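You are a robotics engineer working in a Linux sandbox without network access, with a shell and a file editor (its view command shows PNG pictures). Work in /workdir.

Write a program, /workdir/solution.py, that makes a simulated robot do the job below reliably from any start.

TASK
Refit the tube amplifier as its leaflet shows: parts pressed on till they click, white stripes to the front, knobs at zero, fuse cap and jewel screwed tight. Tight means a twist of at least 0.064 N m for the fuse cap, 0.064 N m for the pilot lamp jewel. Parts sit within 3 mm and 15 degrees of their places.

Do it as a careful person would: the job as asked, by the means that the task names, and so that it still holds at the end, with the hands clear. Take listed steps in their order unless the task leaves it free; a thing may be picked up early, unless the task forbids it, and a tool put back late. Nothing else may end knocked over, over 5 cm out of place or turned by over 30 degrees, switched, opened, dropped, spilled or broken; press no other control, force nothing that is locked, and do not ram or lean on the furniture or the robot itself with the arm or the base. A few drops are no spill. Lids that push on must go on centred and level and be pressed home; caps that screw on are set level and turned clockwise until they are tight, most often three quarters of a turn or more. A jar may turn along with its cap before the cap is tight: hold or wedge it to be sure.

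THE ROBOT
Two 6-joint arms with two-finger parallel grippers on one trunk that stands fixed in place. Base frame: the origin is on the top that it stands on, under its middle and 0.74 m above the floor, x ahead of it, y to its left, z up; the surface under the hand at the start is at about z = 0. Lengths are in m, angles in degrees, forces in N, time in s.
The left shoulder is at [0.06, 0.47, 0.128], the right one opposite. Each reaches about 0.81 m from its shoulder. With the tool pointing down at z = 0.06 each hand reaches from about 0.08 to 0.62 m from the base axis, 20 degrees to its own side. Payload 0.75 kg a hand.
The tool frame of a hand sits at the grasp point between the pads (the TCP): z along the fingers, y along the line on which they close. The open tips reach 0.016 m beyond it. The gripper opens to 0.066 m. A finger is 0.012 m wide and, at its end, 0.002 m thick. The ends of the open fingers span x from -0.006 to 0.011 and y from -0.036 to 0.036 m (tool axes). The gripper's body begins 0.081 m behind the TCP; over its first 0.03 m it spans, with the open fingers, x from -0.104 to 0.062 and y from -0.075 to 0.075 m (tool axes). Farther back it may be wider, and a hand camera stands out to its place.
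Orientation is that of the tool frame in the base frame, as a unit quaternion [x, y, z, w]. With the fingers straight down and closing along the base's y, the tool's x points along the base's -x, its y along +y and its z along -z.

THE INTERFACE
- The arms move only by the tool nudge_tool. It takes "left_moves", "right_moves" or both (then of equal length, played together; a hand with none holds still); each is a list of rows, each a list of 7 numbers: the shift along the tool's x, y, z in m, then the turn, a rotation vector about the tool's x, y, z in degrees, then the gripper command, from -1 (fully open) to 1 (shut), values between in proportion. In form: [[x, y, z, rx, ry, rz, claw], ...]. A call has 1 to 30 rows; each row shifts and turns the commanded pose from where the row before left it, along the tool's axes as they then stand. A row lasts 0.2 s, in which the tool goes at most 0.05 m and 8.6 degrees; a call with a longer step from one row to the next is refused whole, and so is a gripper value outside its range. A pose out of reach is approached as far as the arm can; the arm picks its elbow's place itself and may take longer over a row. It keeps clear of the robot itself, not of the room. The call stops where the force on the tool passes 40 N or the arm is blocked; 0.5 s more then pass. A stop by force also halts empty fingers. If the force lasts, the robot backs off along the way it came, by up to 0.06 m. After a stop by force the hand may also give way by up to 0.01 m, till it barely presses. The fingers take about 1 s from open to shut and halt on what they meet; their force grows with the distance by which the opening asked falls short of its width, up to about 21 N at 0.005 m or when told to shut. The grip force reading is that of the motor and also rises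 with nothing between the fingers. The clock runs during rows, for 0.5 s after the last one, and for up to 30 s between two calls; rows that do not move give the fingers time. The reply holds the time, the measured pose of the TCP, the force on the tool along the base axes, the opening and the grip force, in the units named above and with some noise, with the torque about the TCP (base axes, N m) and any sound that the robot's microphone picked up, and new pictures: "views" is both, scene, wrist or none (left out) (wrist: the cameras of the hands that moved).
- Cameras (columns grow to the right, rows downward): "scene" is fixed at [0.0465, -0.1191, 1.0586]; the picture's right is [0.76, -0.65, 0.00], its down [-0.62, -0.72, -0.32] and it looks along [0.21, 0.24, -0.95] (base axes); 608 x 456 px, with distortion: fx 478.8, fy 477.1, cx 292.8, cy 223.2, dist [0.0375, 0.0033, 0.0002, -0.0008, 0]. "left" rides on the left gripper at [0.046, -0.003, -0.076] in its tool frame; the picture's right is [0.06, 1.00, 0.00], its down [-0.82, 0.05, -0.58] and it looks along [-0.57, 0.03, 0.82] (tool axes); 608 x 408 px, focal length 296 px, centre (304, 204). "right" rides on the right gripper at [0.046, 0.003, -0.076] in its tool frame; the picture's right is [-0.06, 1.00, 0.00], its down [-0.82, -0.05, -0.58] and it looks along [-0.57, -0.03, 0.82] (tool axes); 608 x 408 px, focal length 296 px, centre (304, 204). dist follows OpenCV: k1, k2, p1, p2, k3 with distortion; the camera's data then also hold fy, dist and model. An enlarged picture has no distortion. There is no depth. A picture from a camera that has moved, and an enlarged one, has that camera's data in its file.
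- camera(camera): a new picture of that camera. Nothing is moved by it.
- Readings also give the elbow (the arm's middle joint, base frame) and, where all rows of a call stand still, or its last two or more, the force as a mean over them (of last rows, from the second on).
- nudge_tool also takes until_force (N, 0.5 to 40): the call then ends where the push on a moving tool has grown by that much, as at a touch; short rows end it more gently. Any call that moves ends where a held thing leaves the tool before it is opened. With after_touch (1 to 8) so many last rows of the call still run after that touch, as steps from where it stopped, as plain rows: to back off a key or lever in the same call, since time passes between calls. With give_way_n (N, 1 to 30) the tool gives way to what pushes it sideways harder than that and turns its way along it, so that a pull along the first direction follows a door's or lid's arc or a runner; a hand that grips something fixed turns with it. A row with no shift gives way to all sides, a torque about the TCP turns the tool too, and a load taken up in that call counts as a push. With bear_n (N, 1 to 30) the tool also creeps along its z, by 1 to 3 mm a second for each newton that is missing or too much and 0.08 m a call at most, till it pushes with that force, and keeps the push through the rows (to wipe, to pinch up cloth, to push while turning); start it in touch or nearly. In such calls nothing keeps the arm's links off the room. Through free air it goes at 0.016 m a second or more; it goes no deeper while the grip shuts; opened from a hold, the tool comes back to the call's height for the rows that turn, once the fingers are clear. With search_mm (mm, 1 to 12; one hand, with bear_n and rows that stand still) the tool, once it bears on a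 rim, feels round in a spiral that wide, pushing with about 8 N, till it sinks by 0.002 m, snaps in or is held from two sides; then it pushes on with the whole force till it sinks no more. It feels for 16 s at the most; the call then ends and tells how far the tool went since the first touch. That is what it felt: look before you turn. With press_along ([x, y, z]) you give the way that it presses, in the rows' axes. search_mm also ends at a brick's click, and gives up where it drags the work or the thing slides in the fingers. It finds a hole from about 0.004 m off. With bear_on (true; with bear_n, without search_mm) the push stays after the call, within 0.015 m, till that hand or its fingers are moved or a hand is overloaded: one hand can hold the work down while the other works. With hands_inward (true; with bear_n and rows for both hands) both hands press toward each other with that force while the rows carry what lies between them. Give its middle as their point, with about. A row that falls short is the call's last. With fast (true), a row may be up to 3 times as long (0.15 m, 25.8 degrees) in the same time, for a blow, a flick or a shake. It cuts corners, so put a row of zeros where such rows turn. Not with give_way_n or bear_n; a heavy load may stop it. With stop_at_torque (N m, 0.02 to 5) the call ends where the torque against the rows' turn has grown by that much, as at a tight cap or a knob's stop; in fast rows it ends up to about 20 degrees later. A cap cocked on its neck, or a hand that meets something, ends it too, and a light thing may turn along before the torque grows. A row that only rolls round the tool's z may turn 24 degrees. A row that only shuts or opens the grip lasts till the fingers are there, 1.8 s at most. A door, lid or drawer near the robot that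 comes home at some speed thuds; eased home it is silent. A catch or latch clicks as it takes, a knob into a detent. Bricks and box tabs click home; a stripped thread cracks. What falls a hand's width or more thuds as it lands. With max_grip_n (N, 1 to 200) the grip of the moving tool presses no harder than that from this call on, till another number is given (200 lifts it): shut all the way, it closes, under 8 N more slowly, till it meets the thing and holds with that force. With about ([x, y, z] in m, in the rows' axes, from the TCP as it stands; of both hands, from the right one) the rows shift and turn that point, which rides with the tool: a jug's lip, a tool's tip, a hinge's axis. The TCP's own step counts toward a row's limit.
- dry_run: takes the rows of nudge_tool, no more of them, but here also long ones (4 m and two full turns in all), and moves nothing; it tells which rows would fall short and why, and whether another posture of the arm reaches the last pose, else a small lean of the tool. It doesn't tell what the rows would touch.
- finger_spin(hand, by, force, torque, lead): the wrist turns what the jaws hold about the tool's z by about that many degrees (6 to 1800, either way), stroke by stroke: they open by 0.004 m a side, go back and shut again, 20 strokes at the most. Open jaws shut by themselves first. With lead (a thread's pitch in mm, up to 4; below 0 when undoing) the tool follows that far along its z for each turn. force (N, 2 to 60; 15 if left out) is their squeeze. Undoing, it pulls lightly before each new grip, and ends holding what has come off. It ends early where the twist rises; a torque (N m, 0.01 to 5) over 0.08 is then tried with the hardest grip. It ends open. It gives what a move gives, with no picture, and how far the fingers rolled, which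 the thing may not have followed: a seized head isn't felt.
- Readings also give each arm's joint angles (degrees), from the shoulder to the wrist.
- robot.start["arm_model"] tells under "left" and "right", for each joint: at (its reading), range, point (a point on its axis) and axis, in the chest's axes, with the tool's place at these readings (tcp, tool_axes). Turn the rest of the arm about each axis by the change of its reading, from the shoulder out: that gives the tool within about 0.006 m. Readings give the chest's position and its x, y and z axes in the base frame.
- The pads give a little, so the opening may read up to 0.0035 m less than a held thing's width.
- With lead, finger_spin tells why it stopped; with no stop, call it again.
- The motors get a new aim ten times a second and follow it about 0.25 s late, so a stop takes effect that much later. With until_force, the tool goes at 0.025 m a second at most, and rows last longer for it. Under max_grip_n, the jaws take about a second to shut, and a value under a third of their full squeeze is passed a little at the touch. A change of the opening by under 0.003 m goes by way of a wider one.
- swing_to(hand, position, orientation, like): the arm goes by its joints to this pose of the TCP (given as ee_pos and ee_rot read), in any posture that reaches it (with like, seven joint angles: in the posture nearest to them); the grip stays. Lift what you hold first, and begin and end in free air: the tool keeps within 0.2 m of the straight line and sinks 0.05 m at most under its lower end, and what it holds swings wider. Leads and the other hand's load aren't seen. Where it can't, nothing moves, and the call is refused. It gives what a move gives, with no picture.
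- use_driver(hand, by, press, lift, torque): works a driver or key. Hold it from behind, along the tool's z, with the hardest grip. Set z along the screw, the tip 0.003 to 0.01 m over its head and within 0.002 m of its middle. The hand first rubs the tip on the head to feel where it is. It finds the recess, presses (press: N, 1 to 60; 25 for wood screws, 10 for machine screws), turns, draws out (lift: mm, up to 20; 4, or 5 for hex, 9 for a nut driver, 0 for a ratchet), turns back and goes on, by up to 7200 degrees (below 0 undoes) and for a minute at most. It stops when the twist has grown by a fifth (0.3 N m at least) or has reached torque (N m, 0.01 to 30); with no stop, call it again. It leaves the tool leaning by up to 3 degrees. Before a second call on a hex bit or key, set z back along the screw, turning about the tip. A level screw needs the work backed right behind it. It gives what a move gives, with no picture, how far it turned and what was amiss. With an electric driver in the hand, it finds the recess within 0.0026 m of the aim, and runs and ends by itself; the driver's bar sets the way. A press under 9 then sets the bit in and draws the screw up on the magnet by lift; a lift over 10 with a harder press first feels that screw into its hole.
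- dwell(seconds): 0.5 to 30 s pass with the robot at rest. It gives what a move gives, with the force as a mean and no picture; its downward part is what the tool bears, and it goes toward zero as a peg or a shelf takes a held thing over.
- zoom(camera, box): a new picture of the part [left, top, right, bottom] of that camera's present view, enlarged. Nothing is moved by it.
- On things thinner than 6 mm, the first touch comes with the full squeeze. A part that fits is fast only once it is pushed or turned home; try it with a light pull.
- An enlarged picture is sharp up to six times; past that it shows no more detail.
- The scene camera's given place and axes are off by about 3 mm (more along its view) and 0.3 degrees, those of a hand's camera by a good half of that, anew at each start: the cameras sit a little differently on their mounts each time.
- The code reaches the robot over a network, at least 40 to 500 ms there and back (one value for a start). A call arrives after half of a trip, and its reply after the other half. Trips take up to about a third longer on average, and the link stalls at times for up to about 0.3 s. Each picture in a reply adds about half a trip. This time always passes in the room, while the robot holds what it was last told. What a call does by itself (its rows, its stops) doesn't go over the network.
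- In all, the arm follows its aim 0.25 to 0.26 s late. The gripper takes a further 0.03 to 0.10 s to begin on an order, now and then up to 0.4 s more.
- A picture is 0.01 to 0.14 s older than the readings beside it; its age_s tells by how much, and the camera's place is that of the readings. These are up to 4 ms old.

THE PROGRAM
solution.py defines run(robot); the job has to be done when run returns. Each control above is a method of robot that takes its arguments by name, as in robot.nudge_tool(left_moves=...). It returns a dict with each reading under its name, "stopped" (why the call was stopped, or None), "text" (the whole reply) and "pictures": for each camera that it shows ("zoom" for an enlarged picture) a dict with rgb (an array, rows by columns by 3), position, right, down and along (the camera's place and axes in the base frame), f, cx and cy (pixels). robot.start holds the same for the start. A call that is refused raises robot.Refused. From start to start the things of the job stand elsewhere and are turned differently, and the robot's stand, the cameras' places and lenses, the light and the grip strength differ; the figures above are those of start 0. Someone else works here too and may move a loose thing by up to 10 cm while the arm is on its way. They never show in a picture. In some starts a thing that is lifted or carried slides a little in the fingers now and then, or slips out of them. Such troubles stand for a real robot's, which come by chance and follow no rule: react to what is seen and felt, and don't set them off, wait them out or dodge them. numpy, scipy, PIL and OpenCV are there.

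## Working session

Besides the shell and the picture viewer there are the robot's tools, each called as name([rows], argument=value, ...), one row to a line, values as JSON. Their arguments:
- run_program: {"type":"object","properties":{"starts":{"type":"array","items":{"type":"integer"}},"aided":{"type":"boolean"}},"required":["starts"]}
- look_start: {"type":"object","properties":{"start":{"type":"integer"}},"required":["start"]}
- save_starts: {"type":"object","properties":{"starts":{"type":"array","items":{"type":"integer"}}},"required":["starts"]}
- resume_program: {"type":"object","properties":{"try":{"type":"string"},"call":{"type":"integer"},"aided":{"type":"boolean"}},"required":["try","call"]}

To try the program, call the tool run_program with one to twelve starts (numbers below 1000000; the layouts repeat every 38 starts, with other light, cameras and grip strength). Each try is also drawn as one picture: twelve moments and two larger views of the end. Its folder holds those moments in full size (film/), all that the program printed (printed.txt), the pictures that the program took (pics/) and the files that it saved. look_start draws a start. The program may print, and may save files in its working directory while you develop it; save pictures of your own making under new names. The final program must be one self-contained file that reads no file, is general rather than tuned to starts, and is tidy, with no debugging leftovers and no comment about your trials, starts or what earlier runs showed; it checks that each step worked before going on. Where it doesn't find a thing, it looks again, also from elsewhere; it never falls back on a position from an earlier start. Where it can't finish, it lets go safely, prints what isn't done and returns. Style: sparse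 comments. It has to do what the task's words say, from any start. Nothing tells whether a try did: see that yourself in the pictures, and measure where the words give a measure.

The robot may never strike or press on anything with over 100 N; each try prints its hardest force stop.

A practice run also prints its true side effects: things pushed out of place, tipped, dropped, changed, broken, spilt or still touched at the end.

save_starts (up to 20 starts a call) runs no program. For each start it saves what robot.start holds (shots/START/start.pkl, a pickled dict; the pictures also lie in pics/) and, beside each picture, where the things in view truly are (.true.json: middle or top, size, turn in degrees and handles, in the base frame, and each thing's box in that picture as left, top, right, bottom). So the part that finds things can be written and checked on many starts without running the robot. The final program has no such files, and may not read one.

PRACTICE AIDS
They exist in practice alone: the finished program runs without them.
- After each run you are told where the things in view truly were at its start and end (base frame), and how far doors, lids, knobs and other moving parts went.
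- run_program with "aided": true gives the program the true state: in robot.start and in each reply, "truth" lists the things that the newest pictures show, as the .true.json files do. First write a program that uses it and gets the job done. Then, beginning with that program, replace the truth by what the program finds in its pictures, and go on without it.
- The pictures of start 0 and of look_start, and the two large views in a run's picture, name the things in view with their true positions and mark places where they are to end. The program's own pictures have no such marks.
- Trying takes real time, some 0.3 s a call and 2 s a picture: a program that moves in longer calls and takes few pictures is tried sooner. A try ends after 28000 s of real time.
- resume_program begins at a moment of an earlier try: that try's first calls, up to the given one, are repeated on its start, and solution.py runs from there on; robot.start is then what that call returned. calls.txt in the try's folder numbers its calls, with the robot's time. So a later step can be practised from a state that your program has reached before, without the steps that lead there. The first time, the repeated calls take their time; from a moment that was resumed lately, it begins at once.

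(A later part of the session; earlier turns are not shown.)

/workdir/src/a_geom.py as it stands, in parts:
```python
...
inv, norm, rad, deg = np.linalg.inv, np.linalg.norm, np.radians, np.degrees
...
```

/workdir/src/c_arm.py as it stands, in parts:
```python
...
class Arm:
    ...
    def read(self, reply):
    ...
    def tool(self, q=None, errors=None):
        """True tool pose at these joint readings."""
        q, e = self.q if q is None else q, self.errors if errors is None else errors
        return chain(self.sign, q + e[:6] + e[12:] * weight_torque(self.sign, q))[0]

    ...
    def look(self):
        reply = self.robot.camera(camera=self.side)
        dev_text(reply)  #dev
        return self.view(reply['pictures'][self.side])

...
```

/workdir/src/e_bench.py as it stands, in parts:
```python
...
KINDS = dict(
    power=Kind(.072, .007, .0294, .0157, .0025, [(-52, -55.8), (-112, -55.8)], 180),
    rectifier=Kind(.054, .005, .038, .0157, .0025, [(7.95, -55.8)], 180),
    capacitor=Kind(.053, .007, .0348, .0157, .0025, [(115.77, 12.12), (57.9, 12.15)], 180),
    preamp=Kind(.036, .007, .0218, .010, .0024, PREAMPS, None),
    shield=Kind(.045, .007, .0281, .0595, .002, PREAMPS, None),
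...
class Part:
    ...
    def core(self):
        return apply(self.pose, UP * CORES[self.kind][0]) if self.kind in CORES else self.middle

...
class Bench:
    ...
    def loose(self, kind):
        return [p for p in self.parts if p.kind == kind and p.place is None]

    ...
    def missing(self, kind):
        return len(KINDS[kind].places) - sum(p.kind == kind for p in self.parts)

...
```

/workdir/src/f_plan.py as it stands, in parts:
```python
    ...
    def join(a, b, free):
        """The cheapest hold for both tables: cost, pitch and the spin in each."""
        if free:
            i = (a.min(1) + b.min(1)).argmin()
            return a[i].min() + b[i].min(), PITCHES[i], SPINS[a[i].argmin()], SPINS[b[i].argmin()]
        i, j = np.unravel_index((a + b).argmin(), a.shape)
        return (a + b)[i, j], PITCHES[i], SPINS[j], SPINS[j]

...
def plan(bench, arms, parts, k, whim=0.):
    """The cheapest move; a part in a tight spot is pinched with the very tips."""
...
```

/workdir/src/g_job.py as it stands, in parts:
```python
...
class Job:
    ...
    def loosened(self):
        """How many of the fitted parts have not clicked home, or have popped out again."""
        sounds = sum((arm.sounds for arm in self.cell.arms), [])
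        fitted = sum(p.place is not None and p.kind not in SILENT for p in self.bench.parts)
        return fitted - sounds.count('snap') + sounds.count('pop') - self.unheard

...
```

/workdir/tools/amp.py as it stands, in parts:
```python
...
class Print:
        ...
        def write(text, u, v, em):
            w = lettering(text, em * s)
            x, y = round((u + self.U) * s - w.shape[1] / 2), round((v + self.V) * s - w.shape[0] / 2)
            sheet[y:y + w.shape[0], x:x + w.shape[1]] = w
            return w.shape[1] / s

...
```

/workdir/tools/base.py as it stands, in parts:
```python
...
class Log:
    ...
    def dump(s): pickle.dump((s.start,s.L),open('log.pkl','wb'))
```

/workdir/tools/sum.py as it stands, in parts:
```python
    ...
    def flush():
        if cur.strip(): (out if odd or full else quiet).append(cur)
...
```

```bash
cd /workdir; head -c 29000 src/g_job.py
```

```text
# ---------------------------------------------------------------- the job

# Parts that go over another one: that part, and the height at which they meet their own socket.
COVERS = dict(shield=('preamp', .0167), jewel=('bulb', .010), cap=('fuse', .019))
SILENT = ('fuse', 'jewel', 'cap')
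AROUND = np.stack(np.mgrid[-16:17, -16:17], -1) * .00025


class Stuck(Trouble):
    """A part does not go into its place."""


class Job:
    def __init__(self, robot):
        self.cell, self.bench = Cell(robot), Bench()
        self.arm, self.load, self.socket = None, None, None
        self.unheard = 0

    def survey(self):
        self.park()
        views = self.cell.survey()
        self.bench.chassis = self.cell.chassis
        dev_views(self, views)  #dev
        self.bench.take_stock(views, self.cell.closeup)
        dev_survey(self)  #dev

    def park(self, successor=None):
        if self.arm not in (None, successor):
            self.travel(self.arm.tool(PARKED))
        self.arm = successor

    def travel(self, T):
        """Go up, across at the lowest clear height, and down to this pose."""
        arm, here, relief = self.arm, self.arm.tool(), self.bench.relief()
        points, routes = hand_points(round(arm.width, 3)), []
        if self.load is not None:
            points = np.r_[points, apply(self.load.grip, self.load.hull())]
        for z in np.arange(min(here[2, 3], T[2, 3]), .38, .02):
            up, down = (arm.column(P, max(z, P[2, 3])) for P in (here, T))
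            if up is None or down is None:
                continue
            for fold in (0, .25, .5):
                via = (up[-1] + down[-1]) / 2 + fold * np.array([0, -1, 1, 0, 0, 0])
                n = int(np.abs((up[-1] - down[-1]) * [3, 3, 2, 1, 1, .6]).max() / .2 + 5 * fold) + 2
                across = np.r_[np.linspace(up[-1], via, n), np.linspace(via, down[-1], n)]
                risk = max(relief.danger(apply(arm.tool(q), points) - .012 * UP) for q in across)
                routes.append((risk + z + .1 * fold, up[1:] + up[-1:] * 2 + [via, down[-1]], down[::-1]))
                if risk == 0:
                    break
            if min(route[0] for route in routes) < z + .02:
                break
        if not routes:
            raise Trouble('out of reach')
        cost, over, down = min(routes, key=lambda route: route[0])
        for path in (over, down[:1], down[:1]):
            arm.follow(path, rest=2)
            miss = norm((arm.tool() - arm.tool(down[0]))[:3, 3])
            log('travel cost %.2f miss %.0f' % (cost, miss * 1000)) if cost > .5 or miss > .012 else 0  #dev
            if miss < .006:
                break
        if norm(down[0] - down[-1]) > .001:
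            arm.follow(down[1:], .025, 2)

    def closeup(self, part, P):
        return self.arm.zoom(apply(P, part.hull(.005)), .3)

    @staticmethod
    def over(part, H):
        """The pose at H in a part's frame, raised till the fingers are clear of it."""
        T = part.pose @ H
        return moved(T, UP * (apply(part.pose, part.hull())[:, 2].max() + .018 - apply(T, finger(0, 1))[:, 2].min()))

    def examine(self, part, H):
        """Look at a part from just over it, with the hand at H in its frame, and correct its pose."""
        kind, shape, lowest = part.kind, part.shape, 0
        if part.hole:
            shape, lowest = RACKED.get(kind, shape), RACK[2] - part.pose[2, 3] - .001
        if part.lying:
            H = pose(part.pose[:3, :3].T @ swing(part.pose[:3, :3] @ H[:3, 2], -UP) @ part.pose[:3, :3] @ H[:3, :3], UP * part.shape.height / 2)
        for _ in range(3):
            self.travel(self.over(part, H))
            view = self.closeup(part, part.pose)
            P, score = fit([view], shape.plain, part.pose, part.freedom(.005, .005 if part.pose[2, 3] > DECK - .005 else .0012), lowest)
            if kind in ('knob', 'capacitor') and not part.lying:
                angle, clear = find_mark([view], kind, P)
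                P = P @ pose(rz(angle * (clear > .15)))
                if shape.lines:
                    P, score = fit([view], shape, P, [*SLIDE * .0012, about(UP, UP, .03)])
            log('examine', kind, gap(P, part.pose)[2:] * MM[2:], 'score %.2f' % score)  #dev
            keep('ex_' + kind, view, P=P, P0=part.pose, kind=kind)  #dev
            if score < .33:
                break
            shift, part.pose = norm((P - part.pose)[:2, 3]), P
            if shift < .007:
                return
        self.bench.mistaken.append(part)
        raise Trouble(f'the {kind} is not where it was seen')

    def take(self, move):
        """Pick up the part of this move; tells whether the move still holds."""
        self.park(move.arm)
        arm, part, before = move.arm, move.part, move.part.pose
        arm.grip(move.opening, max_grip_n=200)
        self.examine(part, move.hold)
        change = gap(part.pose, before)
        if norm(change[3:5]) > .008 or norm(change[:3]) > rad(12):
            return False
        if part.lying:
            self.travel(self.over(part, move.hold))
        arm.reach(moved(self.over(part, move.hold), -UP * .008), np.zeros(3), .0022, .008)
        self.grasp(part, move.hold, move.opening)
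        if part.hole:
            self.bench.emptied.append(part.hole)
        arm.lift(.02 if part.hole or part.pose[2, 3] > DECK - .005 else .008)
        part.hole = None
        return True

    def grasp(self, part, H, opening):
        arm, spec = self.arm, part.spec
        arm.grip(opening) if abs(arm.width - opening) > .003 else None
        arm.reach(above_bench(part.pose @ H), np.zeros(3), .001, .008)
        arm.grip(0, max_grip_n=200)
        log('grip', part.kind, 'w %.1f' % (arm.width * 1000), gap(arm.tool(), part.pose @ H) * MM)  #dev
        if not max(spec.width - .007, .003) < arm.width < spec.width + .002:
            arm.grip(opening)
            raise Trouble(f'the {part.kind} was missed')
        G = inv(arm.tool()) @ part.pose
        part.grip, part.width, part.place = moved(G, [0, -apply(G, UP * spec.hold)[1], 0]), arm.width, None
        self.load = part

    def holding(self):
        return self.load is not None and self.arm.width > .6 * self.load.width

    def held_view(self):
        view = self.closeup(self.load, self.arm.tool() @ self.load.grip)
        view.T, view.open[:] = self.arm.eye(), 1
        return view

    def refit(self, views):
        """Correct the held part's pose in the hand; it may have slid."""
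        part, G = self.load, self.load.grip
        if not self.holding():
            raise Trouble(f'the {part.kind} has slipped out')
        axis, middle, fits = G[:3, 2], G[:3, 2] * part.spec.hold, []
        for slide, tilt in ((.0012, .03), (.005, .12)):
            axes = [*SLIDE * [[slide], [.0007], [slide]], about([0, 1, 0], middle, tilt), about([1, 0, 0], middle, .0005 / part.shape.height)]
            fits.append(fit(views, part.shape, G, axes + [about(axis, axis, .04)] * bool(part.shape.lines)))
        G, score = fits[fits[1][1] > fits[0][1] + .05]
        if part.kind == 'capacitor' and self.socket is not None:
            angle, clear = find_mark(views, part.kind, G)
            G = G @ pose(rz(angle * (clear > .4)))
        log('refit', gap(G, part.grip) * MM, 'wide %.2f score %.2f' % (fits[1][1], score))  #dev
        for v in views[-1:]: keep('held_' + part.kind, v, P=G, P0=part.grip, kind=part.kind)  #dev
        if score > .28:
            part.grip = G

    def foot(self):
        return apply(self.arm.tool(), self.load.grip[:3, 3])

    def release(self, P, place=None, room=.009):
        arm, part = self.arm, self.load
        arm.relax()
        log('rest', gap(arm.tool() @ part.grip, self.socket) * MM) if place is not None else 0  #dev
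        arm.grip(part.spec.width + room, max_grip_n=200)
        part.pose, part.place, part.grip, self.load, self.socket = P, place, None, None, None

    def set_down(self, P):
        """Stand the held part on the bench."""
        arm, part = self.arm, self.load
        self.travel(moved(P @ inv(part.grip), UP * .03))
        self.refit([self.held_view()])
        self.hover(P, .005, .001)
        short = arm.lower(part.grip[:3, 3], -.0035)
        log('set down short %.1f' % (short * 1000))  #dev
        self.release(pose(P[:3, :3], [*self.foot()[:2], 0]), room=.012)

    def set_aside(self):
        """Stand the held part on whichever clear spot suits the hand."""
        relief, H, points, options = self.bench.relief(), inv(self.load.grip), hand_points(.05), []
        for P in (spot @ pose(rz(spin)) for spot in spare_spots(self.bench) for spin in SPINS):
            q = self.arm.joints(P @ H)
            if q is not None and self.arm.joints(moved(P @ H, UP * .05)) is not None:
                options.append((strain(q) + relief.danger(apply(P @ H, points)), P))
        if not options:
            raise Trouble('there is nowhere to put it')
        self.set_down(min(options, key=lambda option: option[0])[1])

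    def seen(self, seat):
        """How far a seated pose, as this hand now sees it, lies from where it is reckoned: in a list of one or none."""
        offset = self.cell.offset(self.arm)
        log('pnp', None if offset is None else (apply(offset, seat[:3, 3]) - seat[:3, 3]) * 1000)  #dev
        return [] if offset is None else [gap(offset @ seat, seat)]

    def present(self, seat):
        """Hold the part just over its socket; gives its seated pose as this hand sees it."""
        arm, part = self.arm, self.load
        views, offsets = [], []
        for above in part.spec.rim - part.spec.seat + np.array([.04, .014]):
            T = moved(seat @ inv(part.grip), UP * above)
            if views:
                arm.rise(T, .012, 2)
            else:
                self.travel(T)
            offsets += self.seen(seat)
            views.append(self.held_view())
            self.socket = seat
            self.refit(views)
        self.socket = shifted(seat, np.mean(offsets, 0)) if offsets else seat
        return self.socket

    def hover(self, S, above, within=.0004):
        """Bring the held part in line with a pose, so far over it."""
        part = self.load
        self.arm.reach(moved(S @ inv(part.grip), UP * above), part.grip[:3, 3], within)
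        log('hover', gap(self.arm.tool() @ part.grip, moved(S, UP * above)) * MM)  #dev

    def plunges(self, S, rim, depth, count=14):
        """Try the likeliest spots round the socket in turn; yields how far the foot has sunk under the rim."""
        arm, part, lip = self.arm, self.load, rim - self.load.spec.seat
        square = (AROUND ** 2).sum(-1)
        odds = np.exp(-square / .0008 ** 2) + .06 * np.exp(-square / .0024 ** 2)
        for n in range(count):
            spot = AROUND.reshape(-1, 2)[cv2.GaussianBlur(odds, (0, 0), 3).argmax()]
            spin = (0, 1, -1)[n % 3] * rad(7) * (n > 5 and part.kind in ('power', 'rectifier'))
            self.hover(moved(S @ pose(rz(spin)), [*spot, 0]), lip + .0028)
            arm.lower(part.grip[:3, 3], S[2, 3] + lip - depth)
            reached = self.foot() - S[:3, 3]
            log('plunge %d aim' % n, spot * 1000, 'at', reached[:2] * 1000, 'depth %.1f' % ((lip - reached[2]) * 1000))  #dev
            yield lip - reached[2]
            odds *= 1 - .85 * np.exp(-(norm(AROUND - reached[:2], axis=-1) / .0011) ** 4)
            arm.relax()
            arm.lift(S[2, 3] + lip + .009 - self.foot()[2], .004, 2)
            self.refit([self.held_view()])
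        raise Stuck(f'the {part.kind} does not go in')

    def loosened(self):
        """How many of the fitted parts have not clicked home, or have popped out again."""
        sounds = sum((arm.sounds for arm in self.cell.arms), [])
        fitted = sum(p.place is not None and p.kind not in SILENT for p in self.bench.parts)
        return fitted - sounds.count('snap') + sounds.count('pop') - self.unheard

    def press(self, tip, height, since, forces=(5, 10, 15, 20, 24)):
        """Press down to this height, harder and harder, till there is a click after the first so many sounds."""
        for force in (0, *forces):
            if 'snap' in self.arm.sounds[since:]:
                break
            self.arm.lower(tip, np.inf if force else height - .001, force)
            above = apply(self.arm.tool(), tip)[2] - height
            log('press %d' % force, '%.1f' % (above * 1000), self.arm.sounds[since:])  #dev
            if above > .006 and force >= 10:
                break
        return 'snap' in self.arm.sounds[since:]

    def tap(self, part, S, R, since):
        """Press a part home with the fingertips; gives how far it stays above its seat if there is no click."""
        arm, top = self.arm, apply(S, UP * part.shape.height)
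        tip = np.array([.0025 + .006 * np.clip(-20 * R[2, 0], -1, 1), 0, .016])
        arm.lift(top[2] + .022 - apply(arm.tool(), tip)[2], .008)
        arm.grip(.018 if part.kind == 'shield' else .002)
        arm.reach(pose(R, top + .02 * UP - R @ tip), tip, .001)
        short = arm.lower(tip, top[2] + .007)
        log('tap short %.1f' % (short * 1000))  #dev
        clicked = short < .004 and self.press(tip, top[2], since, (5, 10, 15))
        rest = max(apply(arm.tool(), tip)[2] - top[2], 0)
        arm.relax()
        arm.lift(.01)
        return None if clicked else rest

    def mend(self):
        """Press home again what has been knocked loose, trying first what was nearest to the hand."""
        if self.loosened() > 0 and self.arm is not None and self.arm.knock is not None:
            points = apply(self.arm.knock, np.r_[hand_points(.03), UP * np.arange(0, .07, .01)[:, None]])
            fitted = [p for p in self.bench.parts if p.place is not None and p.kind not in SILENT]
            bare = [p for p in fitted if p is max(self.bench.seated(p.kind, p.place), key=lambda other: other.middle[2])]
            for part in sorted(bare, key=lambda p: p.distance(points))[:3]:
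                if self.loosened() > 0:
                    arm, T = pressing(self.bench, self.cell.arms, part)
                    log('NOTE mend', part.kind, part.place, '%.1f' % (part.distance(points) * 1000))  #dev
                    self.park(arm)
                    self.travel(moved(T, UP * .03))
                    self.tap(part, shifted(part.pose, sum(self.seen(part.pose), np.zeros(6))), T[:3, :3], len(arm.sounds))
        if self.loosened() > 0:
            print('not done: a part that came loose has not clicked home again')
            self.unheard += self.loosened()

    def plug(self, seat, k):
        arm, S, part = self.arm, self.present(seat), self.load
        for depth in self.plunges(S, part.spec.rim, .0055):
            if (depth > .0022 or self.loosened() < 0) and self.press(part.grip[:3, 3], S[2, 3], len(arm.sounds) - (self.loosened() < 0)):
                H = inv(part.grip)
                self.release(seat, k)
                return self.check_pointer(part, H) if part.kind == 'knob' else None

    def check_pointer(self, part, H):
        self.arm.rise(self.over(part, H), .02, 2)
        view = self.closeup(part, part.pose)
        P, score = fit([view], part.shape.plain, part.pose, part.freedom(.001, .002))
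        angle, clear = find_mark([view], 'knob', P)
        if score > .33 and clear > .15 and abs(wrap(angle)) > rad(11):
            part.pose, part.place = P @ pose(rz(angle)), None
            log('NOTE pointer off by %.0f' % deg(wrap(angle)))  #dev

    def drop_in(self, seat, k):
        """Start the fuse in its bore and let it slide home."""
        arm, S, part = self.arm, self.present(seat), self.load
        for depth in self.plunges(S, part.spec.rim, .005, 24):
            if depth > .002 and arm.lower(part.grip[:3, 3], self.foot()[2] - .006) < .004:
                short = arm.lower(part.grip[:3, 3], S[2, 3] + .005)
                log('fuse short %.1f' % (short * 1000))  #dev
                if short < .005:
                    return self.release(seat, k)

    def slide_over(self, seat):
        """Lower the held part over the one in its socket, to just short of its own."""
        spec, neck = self.load.spec, COVERS[self.load.kind][1]
        S = self.present(seat)
        for height in np.linspace(spec.rim, neck, round((spec.rim - neck) / .011), False):
            self.hover(S, height + .003 - spec.seat, .0007)
        return S, neck

    def all_fast(self):
        if self.loosened() > 0:
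            raise Trouble('a part has come loose')

    def sleeve(self, seat, k):
        """Let the shield slide onto its skirt, then press it home."""
        arm, part = self.arm, self.load
        S, neck = self.slide_over(seat)
        for _ in range(5):
            self.hover(S, neck + .003 - part.spec.seat)
            self.all_fast()
            H, since = inv(part.grip), len(arm.sounds)
            self.release(seat, k)
            rest = self.tap(part, S, arm.tool()[:3, :3], since)
            if rest is None:
                return
            part.pose, part.place = moved(S, UP * rest), None
            self.grasp(part, H, part.spec.width + .009)
            self.socket = S
            arm.lift(neck + .008 - part.spec.seat - rest, .004, 2)
            self.refit([self.held_view()])
        raise Stuck('the shield does not go on')

    def roll_range(self, seat):
        """Middle and half width of the rolls at which the open hand stays clear of the fitted parts."""
        part, angles = self.load, rad(np.arange(-60, 61, 1.5))
        others = [p for p in self.bench.parts if p.place is not None and p.spec.places != part.spec.places]
        poses = [seat @ pose(rz(a)) @ inv(part.grip) for a in angles]
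        room = np.array([min([.01] + [p.distance(apply(T, hand_points(.03))) for p in others]) * (self.arm.joints(T) is not None) for T in poses])
        runs, _ = label(room > min(.0065, room.max() - .0035))
        run = angles[runs == np.bincount(runs, (runs > 0) * (1.2 - np.abs(angles))).argmax()]
        return run.mean(), np.clip(np.ptp(run) / 2, rad(6), rad(40))

    def wind(self, middle, half, most):
        """Turn a cap stroke by stroke about this pose of the hand, till it is tight; gives how far it went."""
        arm, spec, way = self.arm, self.load.spec, np.sign(most)
        axis, turned, stroke, firm = np.array([.002, 0, spec.depth]), 0, half, way < 0
        while turned < abs(most):
            if turned or firm:
                T = moved(middle, -UP * np.clip(turned * .0002 * way, 0, .004)) @ pose(rz(-way * half))
                arm.grip(spec.width + .007, rotvec(arm.tool()[:3, :3].T @ T[:3, :3])[2])
                if norm((apply(arm.tool(), axis) - apply(T, axis)) * [1.3, 1.3, 1]) > .002:
                    arm.align(T, axis, .001)
                stroke = 2 * half
            before = arm.q[5]
            if firm and way > 0:
                whole = arm.grip(0, min(stroke, rad(25)), 1.5, max_grip_n=200, stop_at_torque=.1)
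                log('tighten %.1f' % deg(abs(arm.q[5] - before)), whole, 'after %.0f' % deg(turned), arm.reply[arm.side + '_torque'][2])  #dev
                if not whole:
                    break
            else:
                whole = arm.grip(0, way * stroke, 12, **(dict(max_grip_n=200) if firm else dict(max_grip_n=10, stop_at_torque=.08)))
            turned, firm = turned + abs(arm.q[5] - before) + 1e-3, not whole
            log('stroke %.0f' % deg(turned), whole, gap(arm.tool(), middle)[3:] * 1000, 'w %.1f' % (arm.width * 1000), arm.reply[arm.side + '_torque'][2], 't%.0f' % arm.reply['t'])  #dev
            if not whole:
                arm.relax()
        return turned

    def screw(self, seat, k):
        arm, part, spec = self.arm, self.load, self.load.spec
        spin, half = self.roll_range(seat)
        log('roll range %.0f %.0f' % (deg(spin), deg(half)))  #dev
        S, neck = self.slide_over(seat @ pose(rz(spin)))
        depths, failures = [], 0
        for depth in self.plunges(S, neck, .008):
            depths.append(depth)
            self.all_fast()
            if depth > (.0012 if part.kind == 'jewel' else .0022) or len(depths) > 3 and depth > max(depths) - .0006:
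                T = arm.tool()
                middle = pose(swing(T[:3, 2], -UP) @ T[:3, :3], [*S[:2, 3], T[2, 3]]) @ pose(p=[-.002, 0, 0])
                turned = self.wind(middle, half, rad(1700))
                if rad(800) < turned < rad(1700):
                    return self.release(seat, k)
                log('NOTE not tight after %.0f' % deg(turned))  #dev
                if turned < rad(1700):
                    self.wind(middle, half, -turned - rad(120))
                part.pose = moved(S, UP * (neck - .003 - spec.seat))
                self.grasp(part, inv(part.pose) @ middle, spec.width + .007)
                failures += 1
                if failures == 3:
                    raise Stuck(f'the {part.kind} does not take its thread')

    def clear_hand(self):
        """After trouble, leave the hand empty; tells whether every part's place is still known."""
        arm, part, socket = self.arm, self.load, self.socket
        if arm is not None:
            arm.relax()
        if part is None:
            return False
        above = np.inf if socket is None else self.foot()[2] - DECK - part.spec.rim
        self.socket = None
        if self.holding():
            if above < .01:
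                arm.lift(.012 - above, .004)
            self.set_aside()
            return self.loosened() > 0
        part.grip = self.load = None
        if above < .012:
            neck = COVERS[part.kind][1] if part.kind in COVERS else part.spec.rim
            part.pose = moved(socket, UP * (neck - part.spec.seat) / 2)
            return True
        self.bench.parts.remove(part)
        return False

    def fit_part(self, kind, k):
        """Bring a part to its place k; gives the last trouble if that fails."""
        mount = dict(fuse=self.drop_in, shield=self.sleeve, jewel=self.screw, cap=self.screw).get(kind, self.plug)
        troubles, upset = [], False
        for _ in range(20):
            try:
                if upset and not self.clear_hand() and len(troubles) < TRIES:
                    self.survey()
                upset = False
                self.mend()
                if any(p.kind == kind for p in self.bench.seated(kind, k)):
                    return None
                if len(troubles) >= TRIES:
                    break
                if not self.bench.loose(kind):
                    raise Trouble(f'no {kind} is seen')
                move = plan(self.bench, self.cell.arms, self.bench.loose(kind), k, 2 * max(len(troubles) - 1, 0))
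                lying = move.part.lying
                log('=====', kind, k, move.arm.side, 'cost %.1f pitch %.0f' % (move.cost, dev_pitch(move.hold)), move.part.pose[:3, 3], 'stage' if move.place is None else '', 'lying' * lying, 't %.0f' % max(a.reply['t'] for a in self.cell.arms))  #dev
                if not self.take(move):
                    continue
                if move.place is not None:
                    mount(move.goal, k)
                    dev_check(self, move.part)  #dev
                    continue
                self.set_down(move.goal)
                if lying and kind in ('power', 'rectifier'):
                    self.survey()
            except Trouble as trouble:
                log('TROUBLE', trouble)  #dev
                dev_trouble(self)  #dev
                troubles.append(trouble)
                upset = True
        return troubles[-1] if troubles else Trouble('it does not stay as it should')


TRIES = 4


def run(robot):
    job = Job(robot)
    job.survey()
    for kind, spec in KINDS.items():
        for k in range(len(spec.places)):
            if not dev_wanted(job, kind, k): continue  #dev
            try:  #dev
                trouble = f'the {COVERS[kind][0]} is not in' if kind in COVERS and not job.bench.seated(kind, k) else job.fit_part(kind, k)
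                if trouble:
                    print(f'not done: {kind} {k + 1}: {trouble}')
            except Exception:  #dev
                import traceback; log(traceback.format_exc()); print('crash', kind, k); return  #dev
    dev_end(job)  #dev
    job.park()
```

```bash
cd /workdir; tail -c +29001 src/g_job.py; echo ------; cat src/z_dev.py; echo -----; cat tools/mock.py; echo ----; cat tools/sum.py; cat tools/mk.sh
```

```text
------


import pickle, sys, os, time
np.set_printoptions(precision=2, suppress=True, linewidth=200)
MM = np.array([57.3, 57.3, 57.3, 1e3, 1e3, 1e3])
LOGF, COUNT, CALLS = None, 0, 0
def log(*a):
    global LOGF
    if LOGF is None: LOGF = open('dev.txt', 'w')
    print(*a, file=LOGF, flush=True)
def keep(name, view, **k):
    global COUNT
    COUNT += 1; name = 'k%03d_%s' % (COUNT, name)
    pickle.dump(dict(rgb=cv2.imencode('.jpg', view.rgb[..., ::-1], [cv2.IMWRITE_JPEG_QUALITY, 96])[1], K=view.K, T=view.T, q=view.q, open=np.packbits(view.open), **k), open(name + '.pkl', 'wb'))
def note(a):
    r = a.reply
    extra = [l for l in r['text'].split('\n') if not l.startswith(('t:', 'left_', 'right_', 'chest', 'left j', 'right j', 'heard: snap', ' stops so far', 'stops so far')) and l.strip() and 'stops so far' not in l[:20]]
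    if extra or r['stopped']: log('  !! t%.0f' % r['t'], r['stopped'] or '', ' '.join(extra)[:200])
def dev_survey(job, views):
    global COUNT
    COUNT += 1; b = job.bench; c = job.cell
    out = [dict(rgb=cv2.imencode('.jpg', v.rgb[..., ::-1], [cv2.IMWRITE_JPEG_QUALITY, 97])[1], K=v.K, T=v.T, q=v.q, open=np.packbits(v.open), wood=v.wood) for v in views]
    pickle.dump(dict(chassis=b.chassis, views=out, errors=[a.errors for a in c.arms], mounts=[a.mount for a in c.arms], emptied=b.emptied,
                     parts=[p.__dict__ | dict(shape=None, spec=None) for p in b.parts]), open('k%03d_survey.pkl' % COUNT, 'wb'))
    log('SURVEY k%03d' % COUNT, len(views), 'views; missing', [k for k in KINDS if b.missing(k)], 'scores', np.array([p.score for p in b.parts if p.score != 1 and p.place is None]))
def dev_check(job, part):
    a = job.arm; a.lift(max(.002, apply(part.pose, part.hull())[:, 2].max() + .034 - a.tool()[2, 3]), .02, 2)
    v = job.closeup(part, part.pose); P, s = fit([v], part.shape.plain, part.pose, SLIDE * [[.001], [.001], [.004]])
    txt = ''
    if part.kind in ('knob', 'capacitor'):
        m, cl = find_mark([v], part.kind, P); txt = 'mark %.0f (%.2f)' % (deg(wrap(m)), cl)
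    log('check', part.kind, (P - part.pose)[:3, 3] * 1000, 'score %.2f' % s, txt, a.heard, 'cpu %.0f' % time.process_time()); keep('done_' + part.kind, v, P=P, P0=part.pose, kind=part.kind)
SURVEYS = 0
def dev_may_survey():
    global SURVEYS
    SURVEYS += 1
    return SURVEYS <= 2
def dev_trouble(job):
    if job.arm is not None: keep('trouble', job.arm.look())
def dev_found(known):
    global FOUND
    FOUND = known
def dev_text(reply):
    if 'heard' in reply['text']: log('  !! camera heard', reply['text'][:200])
def dev_goal(a, q, free): pass
-----
import sys,types; sys.path.insert(0,'/workdir/tools'); sys.path.insert(0,'/workdir/tmp')
import os,pickle,numpy as np,amp
from t2 import *
s=int(sys.argv[1]);b,A=bench_of(s);rng=np.random.default_rng(s);start=pickle.load(open('shots/%d/start.pkl'%(s%38),'rb'));os.chdir('tmp')
class R:
    Refused=Exception
    def __init__(r): r.start=start;r.t=0;r.calls=0;r.S={a.side:[a.aim.copy(),a.q.copy(),.066] for a in A};r.turn=0;r.pics=0
    def nudge_tool(r,left_moves=None,right_moves=None,**o):
        side='left' if left_moves else 'right';rows=left_moves or right_moves;S=r.S[side];a=job.cell.arms[side=='right'];r.calls+=1;r.t+=.8+.2*len(rows);stop=None;text=''
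        assert len(rows)<=30
        for w in rows:
            assert norm(w[:3])<=.05 and (norm(w[3:6])<=8.6 or norm(w[3:5])<1e-6 and abs(w[5])<=24),w
            S[0]=S[0]@pose(turn(rad(w[3:6])),w[:3]);c=a.nearest(S[0],S[1]-a.droop(S[1]));c=c+a.droop(c+a.droop(c));S[1]=np.clip(S[1],c-a.slack(c),c+a.slack(c))
            if 'stop_at_torque' in o:
                r.turn+=w[5]
                if r.turn>1000:
                    stop='the torque grew';S[0]=chain(a.sign,S[1])[0]
                    if o['stop_at_torque']>.09: r.turn=0
                    break
        want=(1-rows[-1][6])*.033
        if abs(want-S[2])>.003 and not(want==0 and job.load): r.t+=.8
        S[2]=want or CUR[0].spec.width-.0015
        z=apply(a.tool(S[1]),job.load.grip[:3,3])[2]-DECK-job.load.spec.seat if job.load else apply(a.tool(S[1]),[0,0,.016])[2]-DECK-.0653
        if z<.0005: text='heard: snap'
        T,e=chain(a.sign,S[1])[:2]
        return {'t':r.t,'text':text,'stopped':stop,side+'_width':S[2],side+'_wrist_force':[0,0,0],side+'_torque':[0,0,0],side+'_joint angles':np.insert(deg(S[1]),2,0),side+'_ee_rot':Rot.from_matrix(T[:3,:3]).as_quat(),side+'_ee_pos':T[:3,3],side+'_elbow':e}
r=R();CUR=[None];J=amp.Job
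def init(self,robot,old=J.__init__):
    global job;old(self,robot);job=self
J.__init__=init
def sv(self):
    self.park();self.bench=b;self.cell.chassis=b.chassis
    for x,y in zip(self.cell.arms,A): x.errors=y.errors;x.follow([AWAY])
def cu(self,part,P): CUR[0]=part;r.pics+=1;return types.SimpleNamespace(open=np.ones(2))
J.survey=sv;J.closeup=cu;amp.Cell.offset=lambda *a:None;amp.keep=lambda *a,**k:0;amp.dev_trouble=lambda j:0
amp.fit=lambda v,sh,P,ax,*a,**k:(shifted(P,rng.normal(size=len(ax))*.15@np.array(ax)),.7);amp.find_mark=lambda *a:(0.,1.)
amp.run(r);print('sim %.0f calls %d pics %d cpu %.0f'%(r.t,r.calls,r.pics,time.process_time()))
----
import sys,re
NUM=r'-?\d+\.\d*'
full='-a' in sys.argv
for f in [a for a in sys.argv[1:] if a!='-a']:
    out=[];cur='';odd=True;quiet=[];t=''
    def flush():
        if cur.strip(): (out if odd or full else quiet).append(cur)
    for l in open(f+'/dev.txt'):
        w=l.split()
        if not w: continue
        v=[float(x) for x in re.findall(NUM,l)]
        if l.startswith('====='):
            flush();odd=False;t=w[-1];cur='%s%s %s c%s p%s%s:'%(w[1],w[2],w[3][0],w[5],w[7],' stage' if 'stage' in l else '')
        elif w[0]=='examine': cur+=' ex'+w[-1][1:];odd|=v[-1]<.4
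        elif w[0]=='refit':
            if v[-1]<.35 or abs(v[1])>3 or max(abs(v[3]),abs(v[5]))>3: cur+=' [%.0f° %.1f %.1f %s]'%(v[1],v[3],v[5],w[-1][1:]);odd=True
        elif w[0]=='plunge': cur+=' %.1f'%v[4];odd|=int(w[1])>1
        elif w[0]=='press': cur=re.sub(r' P[^ ]*$','',cur)+' P%s:%s%s'%(w[1],w[2],'!' if 'snap' in l else '');odd|=int(w[1])>15
        elif w[0]=='SURVEY': m=l[l.index('missing')+7:l.index('scores')];cur+=' SURVEY'+m;odd=len(m)>5 or len(cur)>20
        elif w[0]=='check': cur+=' =%.1f'%v[2]+(' m'+w[w.index('mark')+1] if 'mark' in w else '');odd|=abs(v[2])>2.5 or 'pop' in l
        elif w[0]=='roll': cur+=' roll%s+%s'%(w[2],w[3])
        elif w[0]=='tighten': cur+=' tight%s/%s%s'%(w[4],w[1],'?' if w[2]=='True' else '');odd=True
        elif w[0] in('shield','fuse') or w[0]=='set': cur+=' s%s'%v[0];odd|=(v[0]>4 if w[0]!='set' else not 1<v[0]<6.5)
        elif w[0] in('TROUBLE','travel','Traceback','NOTE') or w[0]=='!!' and 'torque' not in l: cur+=' <'+l.strip()[:60]+'>';odd=True
    flush();print('#',f[-12:],'t',t,'plain',len(quiet),'|',open(f+'/printed.txt').read().replace('not done: ','-').replace('\n',' ')[:150] if f!='tmp' else '')
    for c in out: print('  ',c[:330])
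#!/bin/sh
cd /workdir; cat src/[a-z]*.py > tools/amp.py; cat tools/amp.py $1 > solution.py; python -c "import ast;ast.parse(open('solution.py').read())"
```

```bash
cd /workdir; ls runs | tail -20; grep -h '!!' runs/029*/dev.txt | cut -c1-200 | sed 's/t[0-9]*//' | sort | uniq -c | sort -rn | head -20; cat tmp/t2.py; cat tmp/s1.py; cat tools/sv.py; cat tools/kv.py; ls runs/029_start114 | head -20; head -30 runs/029_start114/calls.txt | cut -c1-200; ps aux | grep -c mem.txt
```

```text
026_start47
026_start48
026_start49
027_start76
027_start78
027_start79
027_start80
028_start76
029_start114
029_start115
029_start116
029_start117
029_start118
029_start119
029_start120
029_start121
029_start122
029_start123
029_start124
029_start125
     15   !!  stopped in row 4 (right hand): the torque grew by the amount asked; the commanded pose is now the measured one stopped in row 4 (right hand): the torque grew by the amount asked; the comman
      7   !!   heard: pop
      5   !!  stopped in row 5 (right hand): the torque grew by the amount asked; the commanded pose is now the measured one stopped in row 5 (right hand): the torque grew by the amount asked; the comman
      4   !!  stopped in row 7 (right hand): the torque grew by the amount asked; the commanded pose is now the measured one stopped in row 7 (right hand): the torque grew by the amount asked; the comman
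      4   !!  stopped in row 3 (right hand): the torque grew by the amount asked; the commanded pose is now the measured one stopped in row 3 (right hand): the torque grew by the amount asked; the comman
      3   !!  stopped in row 6 (right hand): the torque grew by the amount asked; the commanded pose is now the measured one stopped in row 6 (right hand): the torque grew by the amount asked; the comman
      2   !!  stopped in row 11 (right hand): the torque grew by the amount asked; the commanded pose is now the measured one stopped in row 11 (right hand): the torque grew by the amount asked; the comm
      1   !!  stopped in row 9 (right hand): the torque grew by the amount asked; the commanded pose is now the measured one stopped in row 9 (right hand): the torque grew by the amount asked; the comman
      1   !!  stopped in row 8 (right hand): the torque grew by the amount asked; the commanded pose is now the measured one stopped in row 8 (right hand): the torque grew by the amount asked; the comman
      1   !!  stopped in row 5 (left hand): the torque grew by the amount asked; the commanded pose is now the measured one stopped in row 5 (left hand): the torque grew by the amount asked; the commande
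      1   !!  stopped in row 3 (left hand): the torque grew by the amount asked; the commanded pose is now the measured one stopped in row 3 (left hand): the torque grew by the amount asked; the commande
      1   !!  stopped in row 10 (right hand): the torque grew by the amount asked; the commanded pose is now the measured one stopped in row 10 (right hand): the torque grew by the amount asked; the comm
      1   !!  stopped in row 1 (right hand): the held thing left the tool; the commanded pose is now the measured one stopped in row 1 (right hand): the held thing left the tool; the commanded pose is no
import sys,types; sys.path.insert(0,'/workdir/tools')
from surv import *
def bench_of(s):
    b=Bench();b.chassis,b.rack,b.clutter,Ps,E=pickle.load(open('tmp/bench%d.pkl'%s,'rb'))
    for d in Ps:
        p=Part(d['kind'],d['pose']);p.hole=d['hole'];b.parts.append(p)
    R=types.SimpleNamespace(start=pickle.load(open('shots/%d/start.pkl'%(s%38),'rb')));A=[Arm(R,'left'),Arm(R,'right')]
    for a,e in zip(A,E): a.errors=e
    return b,A
if __name__=='__main__':
  for s in map(int,sys.argv[1:]):
    t0=time.time();b,A=bench_of(s);txt=str(s)
    for kind,spec in KINDS.items():
        txt+=' |'+kind[:4]
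        for k in range(len(spec.places)):
            txt+=' '
            for _ in range(3):
                if not b.loose(kind): break
                m=plan(b,A,b.loose(kind),k);txt+='%s%.0f:%.0f'%(m.arm.side[0].upper(),deg(m.pitch),m.cost);m.part.pose=m.goal;m.part.hole=None;m.part.place=m.place
                if m.place is not None: break
                txt+='>'
    print(txt,'%.0fs'%(time.time()-t0),flush=True)
import sys; sys.path.insert(0,'/workdir/tools')
from sv import *
for f in sys.argv[1:]:
    t0=time.process_time();b,V,A,d=load_survey(f);b.take_stock(V);s=int(f.split('start')[1].split('/')[0])
    pickle.dump((b.chassis,b.rack,b.clutter,[p.__dict__|dict(shape=None,spec=None) for p in b.parts],d['errors']),open('tmp/bench%d.pkl'%s,'wb'))
    txt='%d miss %s min '%(s,[k for k in KINDS if b.missing(k)])+' '.join('%.2f'%min([p.score for p in b.loose(k)]+[9]) for k in('capacitor','shield','knob','jewel','cap','bulb'))
    txt+=' false %s'%max([('%.2f'%p.score,p.kind,p.lying) for p in amp.FOUND if p not in b.parts])[:3].__repr__()
    txt+=' lying '+' '.join('%s%s'%(p.kind,np.round(p.middle[:2],3)) for p in b.parts if p.lying)+' marks'
    for p in b.loose('capacitor'):
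        T=[t for t in things(s%38) if 'capac' in t['name'] and norm(np.array(t['centre'][:2])-p.pose[:2,3])<.02]
        if T: txt+=' %.0f'%deg(wrap(np.arctan2(p.pose[1,0],p.pose[0,0])-rad(T[0]['yaw']-90)))
    print(txt,'%.0fs'%(time.process_time()-t0),flush=True)
import sys,types; sys.path.insert(0,'/workdir/tools')
from kv import *
import amp
from layouts import things
def load_survey(f):
    d=pickle.load(open(f,'rb'));V=[unpack(x) for x in d['views']];b=Bench();b.chassis=d['chassis'];s=int(f.split('start')[1].split('/')[0])
    R=types.SimpleNamespace(start=pickle.load(open('/workdir/shots/%d/start.pkl'%(s%38),'rb')));A=[Arm(R,'left'),Arm(R,'right')]
    for a,e in zip(A,d['errors']): a.errors=e
    return b,V,A,d
import sys,glob; sys.path.insert(0,'/workdir/tools')
from amp import *
def unpack(x):
    K=x['K'];v=View(dict(rgb=cv2.imdecode(x['rgb'],1)[...,::-1],f=K[0,0],cx=K[0,2]+.5,cy=K[1,2]+.5),x['T'],x['q'])
    v.open=np.unpackbits(x['open'])[:v.open.size].reshape(v.open.shape);v.wood=x.get('wood');return v
def kload(f):
    d=pickle.load(open(f,'rb'));return unpack(d),d
def over(v,shape,Ps,cols=((0,255,0),(255,0,255)),gain=None):
    im=v.rgb.astype(np.float32);im=np.uint8(np.clip(im*(gain or 230/np.percentile(im,99)),0,255))[...,::-1].copy()
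    for P,c in zip(Ps,cols):
        o=Outline(v,shape,P,.0005,0)
        for u,w in zip(o.U,o.weight):
            if w>0: cv2.circle(im,(int(round(u[0])),int(round(u[1]))),1,c,-1)
    return im
def sheet(ims,cols,out,sc=1.,crop=None):
    if crop: ims=[i[crop[1]:crop[3],crop[0]:crop[2]] for i in ims]
    ims=[cv2.resize(i,None,fx=sc,fy=sc,interpolation=cv2.INTER_AREA) for i in ims];h=max(i.shape[0] for i in ims);w=max(i.shape[1] for i in ims)
    S=np.zeros((-(-len(ims)//cols)*h,cols*w,3),np.uint8)
    for k,i in enumerate(ims): S[k//cols*h:k//cols*h+i.shape[0],k%cols*w:k%cols*w+i.shape[1]]=i
    cv2.imwrite(out,S)
def label_(im,t,x=110): return cv2.putText(im,t,(x,20),0,.6,(0,255,255),2)
if __name__=='__main__':
    ims=[]
    for f in sys.argv[3:]:
        v,d=kload(f);ims.append(label_(over(v,SHAPES[d['kind']],[d['P']]) if 'kind' in d else v.rgb[...,::-1].copy(),f.split('start')[1][:-4]))
    sheet(ims,int(sys.argv[1]),'tmp/a.png',float(sys.argv[2]),crop=(100,0,508,408))
calls.txt
dev.txt
film
film.png
k001_survey.pkl
k002_ex_power.pkl
k003_held_power.pkl
k004_held_power.pkl
k005_done_power.pkl
k006_ex_power.pkl
k007_held_power.pkl
k008_held_power.pkl
k009_done_power.pkl
k010_ex_rectifier.pkl
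k011_held_rectifier.pkl
k012_held_rectifier.pkl
k013_done_rectifier.pkl
k014_ex_capacitor.pkl
k015_held_capacitor.pkl
k016_held_capacitor.pkl
1 1.7 s nudge_tool
2 3.5 s nudge_tool
3 7.5 s nudge_tool
4 7.7 s camera
5 11.7 s nudge_tool
6 11.9 s camera
7 15.1 s nudge_tool
8 15.2 s camera
9 18.8 s nudge_tool
10 18.9 s camera
11 23.5 s nudge_tool
12 23.6 s camera
13 27.2 s nudge_tool
14 27.4 s camera
15 32.1 s nudge_tool
16 32.2 s camera
17 36.3 s nudge_tool
18 36.5 s camera
19 39.6 s nudge_tool
20 43.9 s nudge_tool
21 44.0 s camera
22 48.0 s nudge_tool
23 48.2 s camera
24 51.6 s nudge_tool
25 51.9 s camera
26 55.5 s nudge_tool
27 55.7 s camera
28 60.0 s nudge_tool
29 60.2 s camera
30 64.1 s nudge_tool
1
```

```bash
cd /workdir; cat > src/z_dev.py <<'EOF'


import pickle, sys, os, time
np.set_printoptions(precision=2, suppress=True, linewidth=200)
MM = np.array([57.3, 57.3, 57.3, 1e3, 1e3, 1e3])
LOGF, TRACE, COUNT, CALLS = None, None, 0, 0
START = int(os.getcwd().split('start')[1]) if 'start' in os.getcwd() else -1
ONLY = {}
def log(*a):
    global LOGF
    if LOGF is None: LOGF = open('dev.txt', 'w')
    print(*a, file=LOGF, flush=True)
    trace(log=' '.join(map(str, a)))
def trace(**k):
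    global TRACE
    if TRACE is None: TRACE = open('trace.pkl', 'wb')
    pickle.dump(k, TRACE); TRACE.flush()
def pack(v):
    return dict(rgb=cv2.imencode('.jpg', v.rgb[..., ::-1], [cv2.IMWRITE_JPEG_QUALITY, 96])[1], K=v.K, T=v.T, q=v.q, open=np.packbits(v.open), wood=v.wood)
def keep(name, view, **k):
    global COUNT
    COUNT += 1
    pickle.dump(pack(view) | k, open('k%03d_%s.pkl' % (COUNT, name), 'wb'))
def note(a, aims):
    r = a.reply
    trace(side=a.side, t=r['t'], q=a.q, aims=np.float32(aims), width=a.width, force=a.force, torque=r[a.side + '_torque'], bias=a.bias, tool=a.tool(), claw=a.claw)
    extra = [l for l in r['text'].split('\n') if not l.startswith(('t:', 'left_', 'right_', 'chest', 'left j', 'right j', 'stopped')) and l.strip() and 'stops so far' not in l[:20]]
    if extra or r['stopped']: log('  !! t%.0f' % r['t'], (r['stopped'] or '')[:70], ' | '.join(extra)[:200])
def dev_views(job, views):
    global COUNT
    COUNT += 1; b = job.bench; c = job.cell
    pickle.dump(dict(chassis=b.chassis, views=[pack(v) for v in views], errors=[a.errors for a in c.arms], mounts=[a.mount for a in c.arms], emptied=b.emptied,
                     parts=[p.__dict__ | dict(shape=None, spec=None) for p in b.parts]), open('k%03d_survey.pkl' % COUNT, 'wb'))
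def dev_survey(job):
    b = job.bench
    log('SURVEY missing', [k for k in KINDS if b.missing(k)], 'scores', np.array([p.score for p in b.parts if p.score != 1 and p.place is None]), 'lying', [p.kind for p in b.parts if p.lying], 'cpu %.0f' % time.process_time())
    pickle.dump((b.chassis, b.rack, b.clutter.astype(np.float16), [p.__dict__ | dict(shape=None, spec=None) for p in b.parts], [a.errors for a in job.cell.arms]), open('k%03d_bench.pkl' % COUNT, 'wb'))
def dev_scrutiny(part, best, view):
    log('scrutiny', part.kind, part.core[:2] * 1000, 'was %.2f' % part.score, 'lying' * part.lying, 'now %.2f' % best.score, 'lying' * best.lying, (best.core - part.core)[:2] * 1000)
    if view: keep('scrut_' + part.kind, view, P=best.pose, P0=part.pose, kind=part.kind)
def dev_check(job, part):
    log('done', part.kind, 'loosened', job.loosened(), 't %.0f' % job.arm.reply['t'], 'cpu %.0f' % time.process_time())
def dev_trouble(job):
    if job.arm is not None: keep('trouble', job.arm.look())
def dev_text(reply):
    if 'heard' in reply['text']: log('  !! camera heard', reply['text'][:200])
def dev_goal(a, q, free):
    trace(goal=q, free=free)
def dev_pitch(H):
    return deg(np.arcsin(-H[2, 0]))
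def dev_wanted(job, kind, k):
    return START not in ONLY or kind in ONLY[START] or (kind, k) in ONLY[START]
def dev_end(job):
    log('END t %.0f' % max(a.reply['t'] for a in job.cell.arms), 'cpu %.0f' % time.process_time())
EOF
python - <<'EOF'
import re
s=open('tools/mock.py').read()
s=s.replace("if z<.0005: text='heard: snap'","""p=job.load if job.load else CUR[0]
        if z<.0005 and p.kind not in SILENT and (job.load is None)==(p.kind=='shield') and (job.socket is not None or p.place is not None) and not hasattr(p,'snapped'): text='heard: snap';p.snapped=1""")
open('tools/mock.py','w').write(s)
s=open('tmp/t2.py').read()
s=s.replace("deg(m.pitch)","dev_pitch(m.hold)").replace("m=plan(b,A,b.loose(kind),k);","\n                try: m=plan(b,A,b.loose(kind),k)\n                except Trouble as e: txt+='X';break\n                ").replace("break\n                \n","break\n")
open('tmp/t2.py','w').write(s)
EOF
sh tools/mk.sh; cat tmp/t2.py | tail -12; python tools/mock.py 114 2>&1 | tail -20; tail -30 tmp/dev.txt
```

```text
    for kind,spec in KINDS.items():
        txt+=' |'+kind[:4]
        for k in range(len(spec.places)):
            txt+=' '
            for _ in range(3):
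                if not b.loose(kind): break
                try: m=plan(b,A,b.loose(kind),k)
                except Trouble as e: txt+='X';break
                txt+='%s%.0f:%.0f'%(m.arm.side[0].upper(),dev_pitch(m.hold),m.cost);m.part.pose=m.goal;m.part.hole=None;m.part.place=m.place
                if m.place is not None: break
                txt+='>'
    print(txt,'%.0fs'%(time.time()-t0),flush=True)
sim 1273 calls 575 pics 77 cpu 41
refit [-0.16 -0.04 -0.44 -0.08 -0.04  0.32] wide 0.70 score 0.70
pnp None
refit [-0.44 -0.13  0.36  0.32  0.02  0.04] wide 0.70 score 0.70
hover [-0.    0.    0.   -0.01 -0.02  0.05]
plunge 0 aim [0. 0.] at [-0.01 -0.03] depth 5.5
  !! t1178  heard: snap
press 0 -1.0 ['snap']
rest [-0.    0.    0.01 -0.03 -0.04 -0.98]
done knob loosened 0 t 1183 cpu 38
===== knob 4 right cost 7.9 pitch 8 [ 0.43 -0.12  0.  ] stage  t 1183
examine knob [ 0.02 -0.02  0.03 -0.02] score 0.70
grip knob w 19.1 [ 0.   -0.   -0.    0.04 -0.01 -0.01]
refit [ 0.06 -0.4  -0.06 -0.12  0.06  0.24] wide 0.70 score 0.70
hover [ 0.   -0.    0.    0.01  0.01 -0.  ]
set down short -0.0
===== knob 4 right cost 3.3 pitch -8 [ 0.16 -0.    0.  ]   t 1218
travel cost 2.13 miss 0
examine knob [ 0.18 -0.28 -0.06 -0.03] score 0.70
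grip knob w 19.1 [ 0.   -0.   -0.    0.    0.01  0.01]
pnp None
refit [-0.06 -0.04  0.39 -0.11  0.06 -0.08] wide 0.70 score 0.70
pnp None
refit [-0.26 -0.13 -0.15  0.2   0.14 -0.08] wide 0.70 score 0.70
hover [-0.    0.    0.   -0.01 -0.02  0.03]
plunge 0 aim [0. 0.] at [0.01 0.01] depth 5.6
  !! t1261  heard: snap
press 0 -1.1 ['snap']
rest [ 0.01 -0.   -0.    0.02  0.04 -1.06]
done knob loosened 0 t 1266 cpu 41
END t 1266 cpu 41
```

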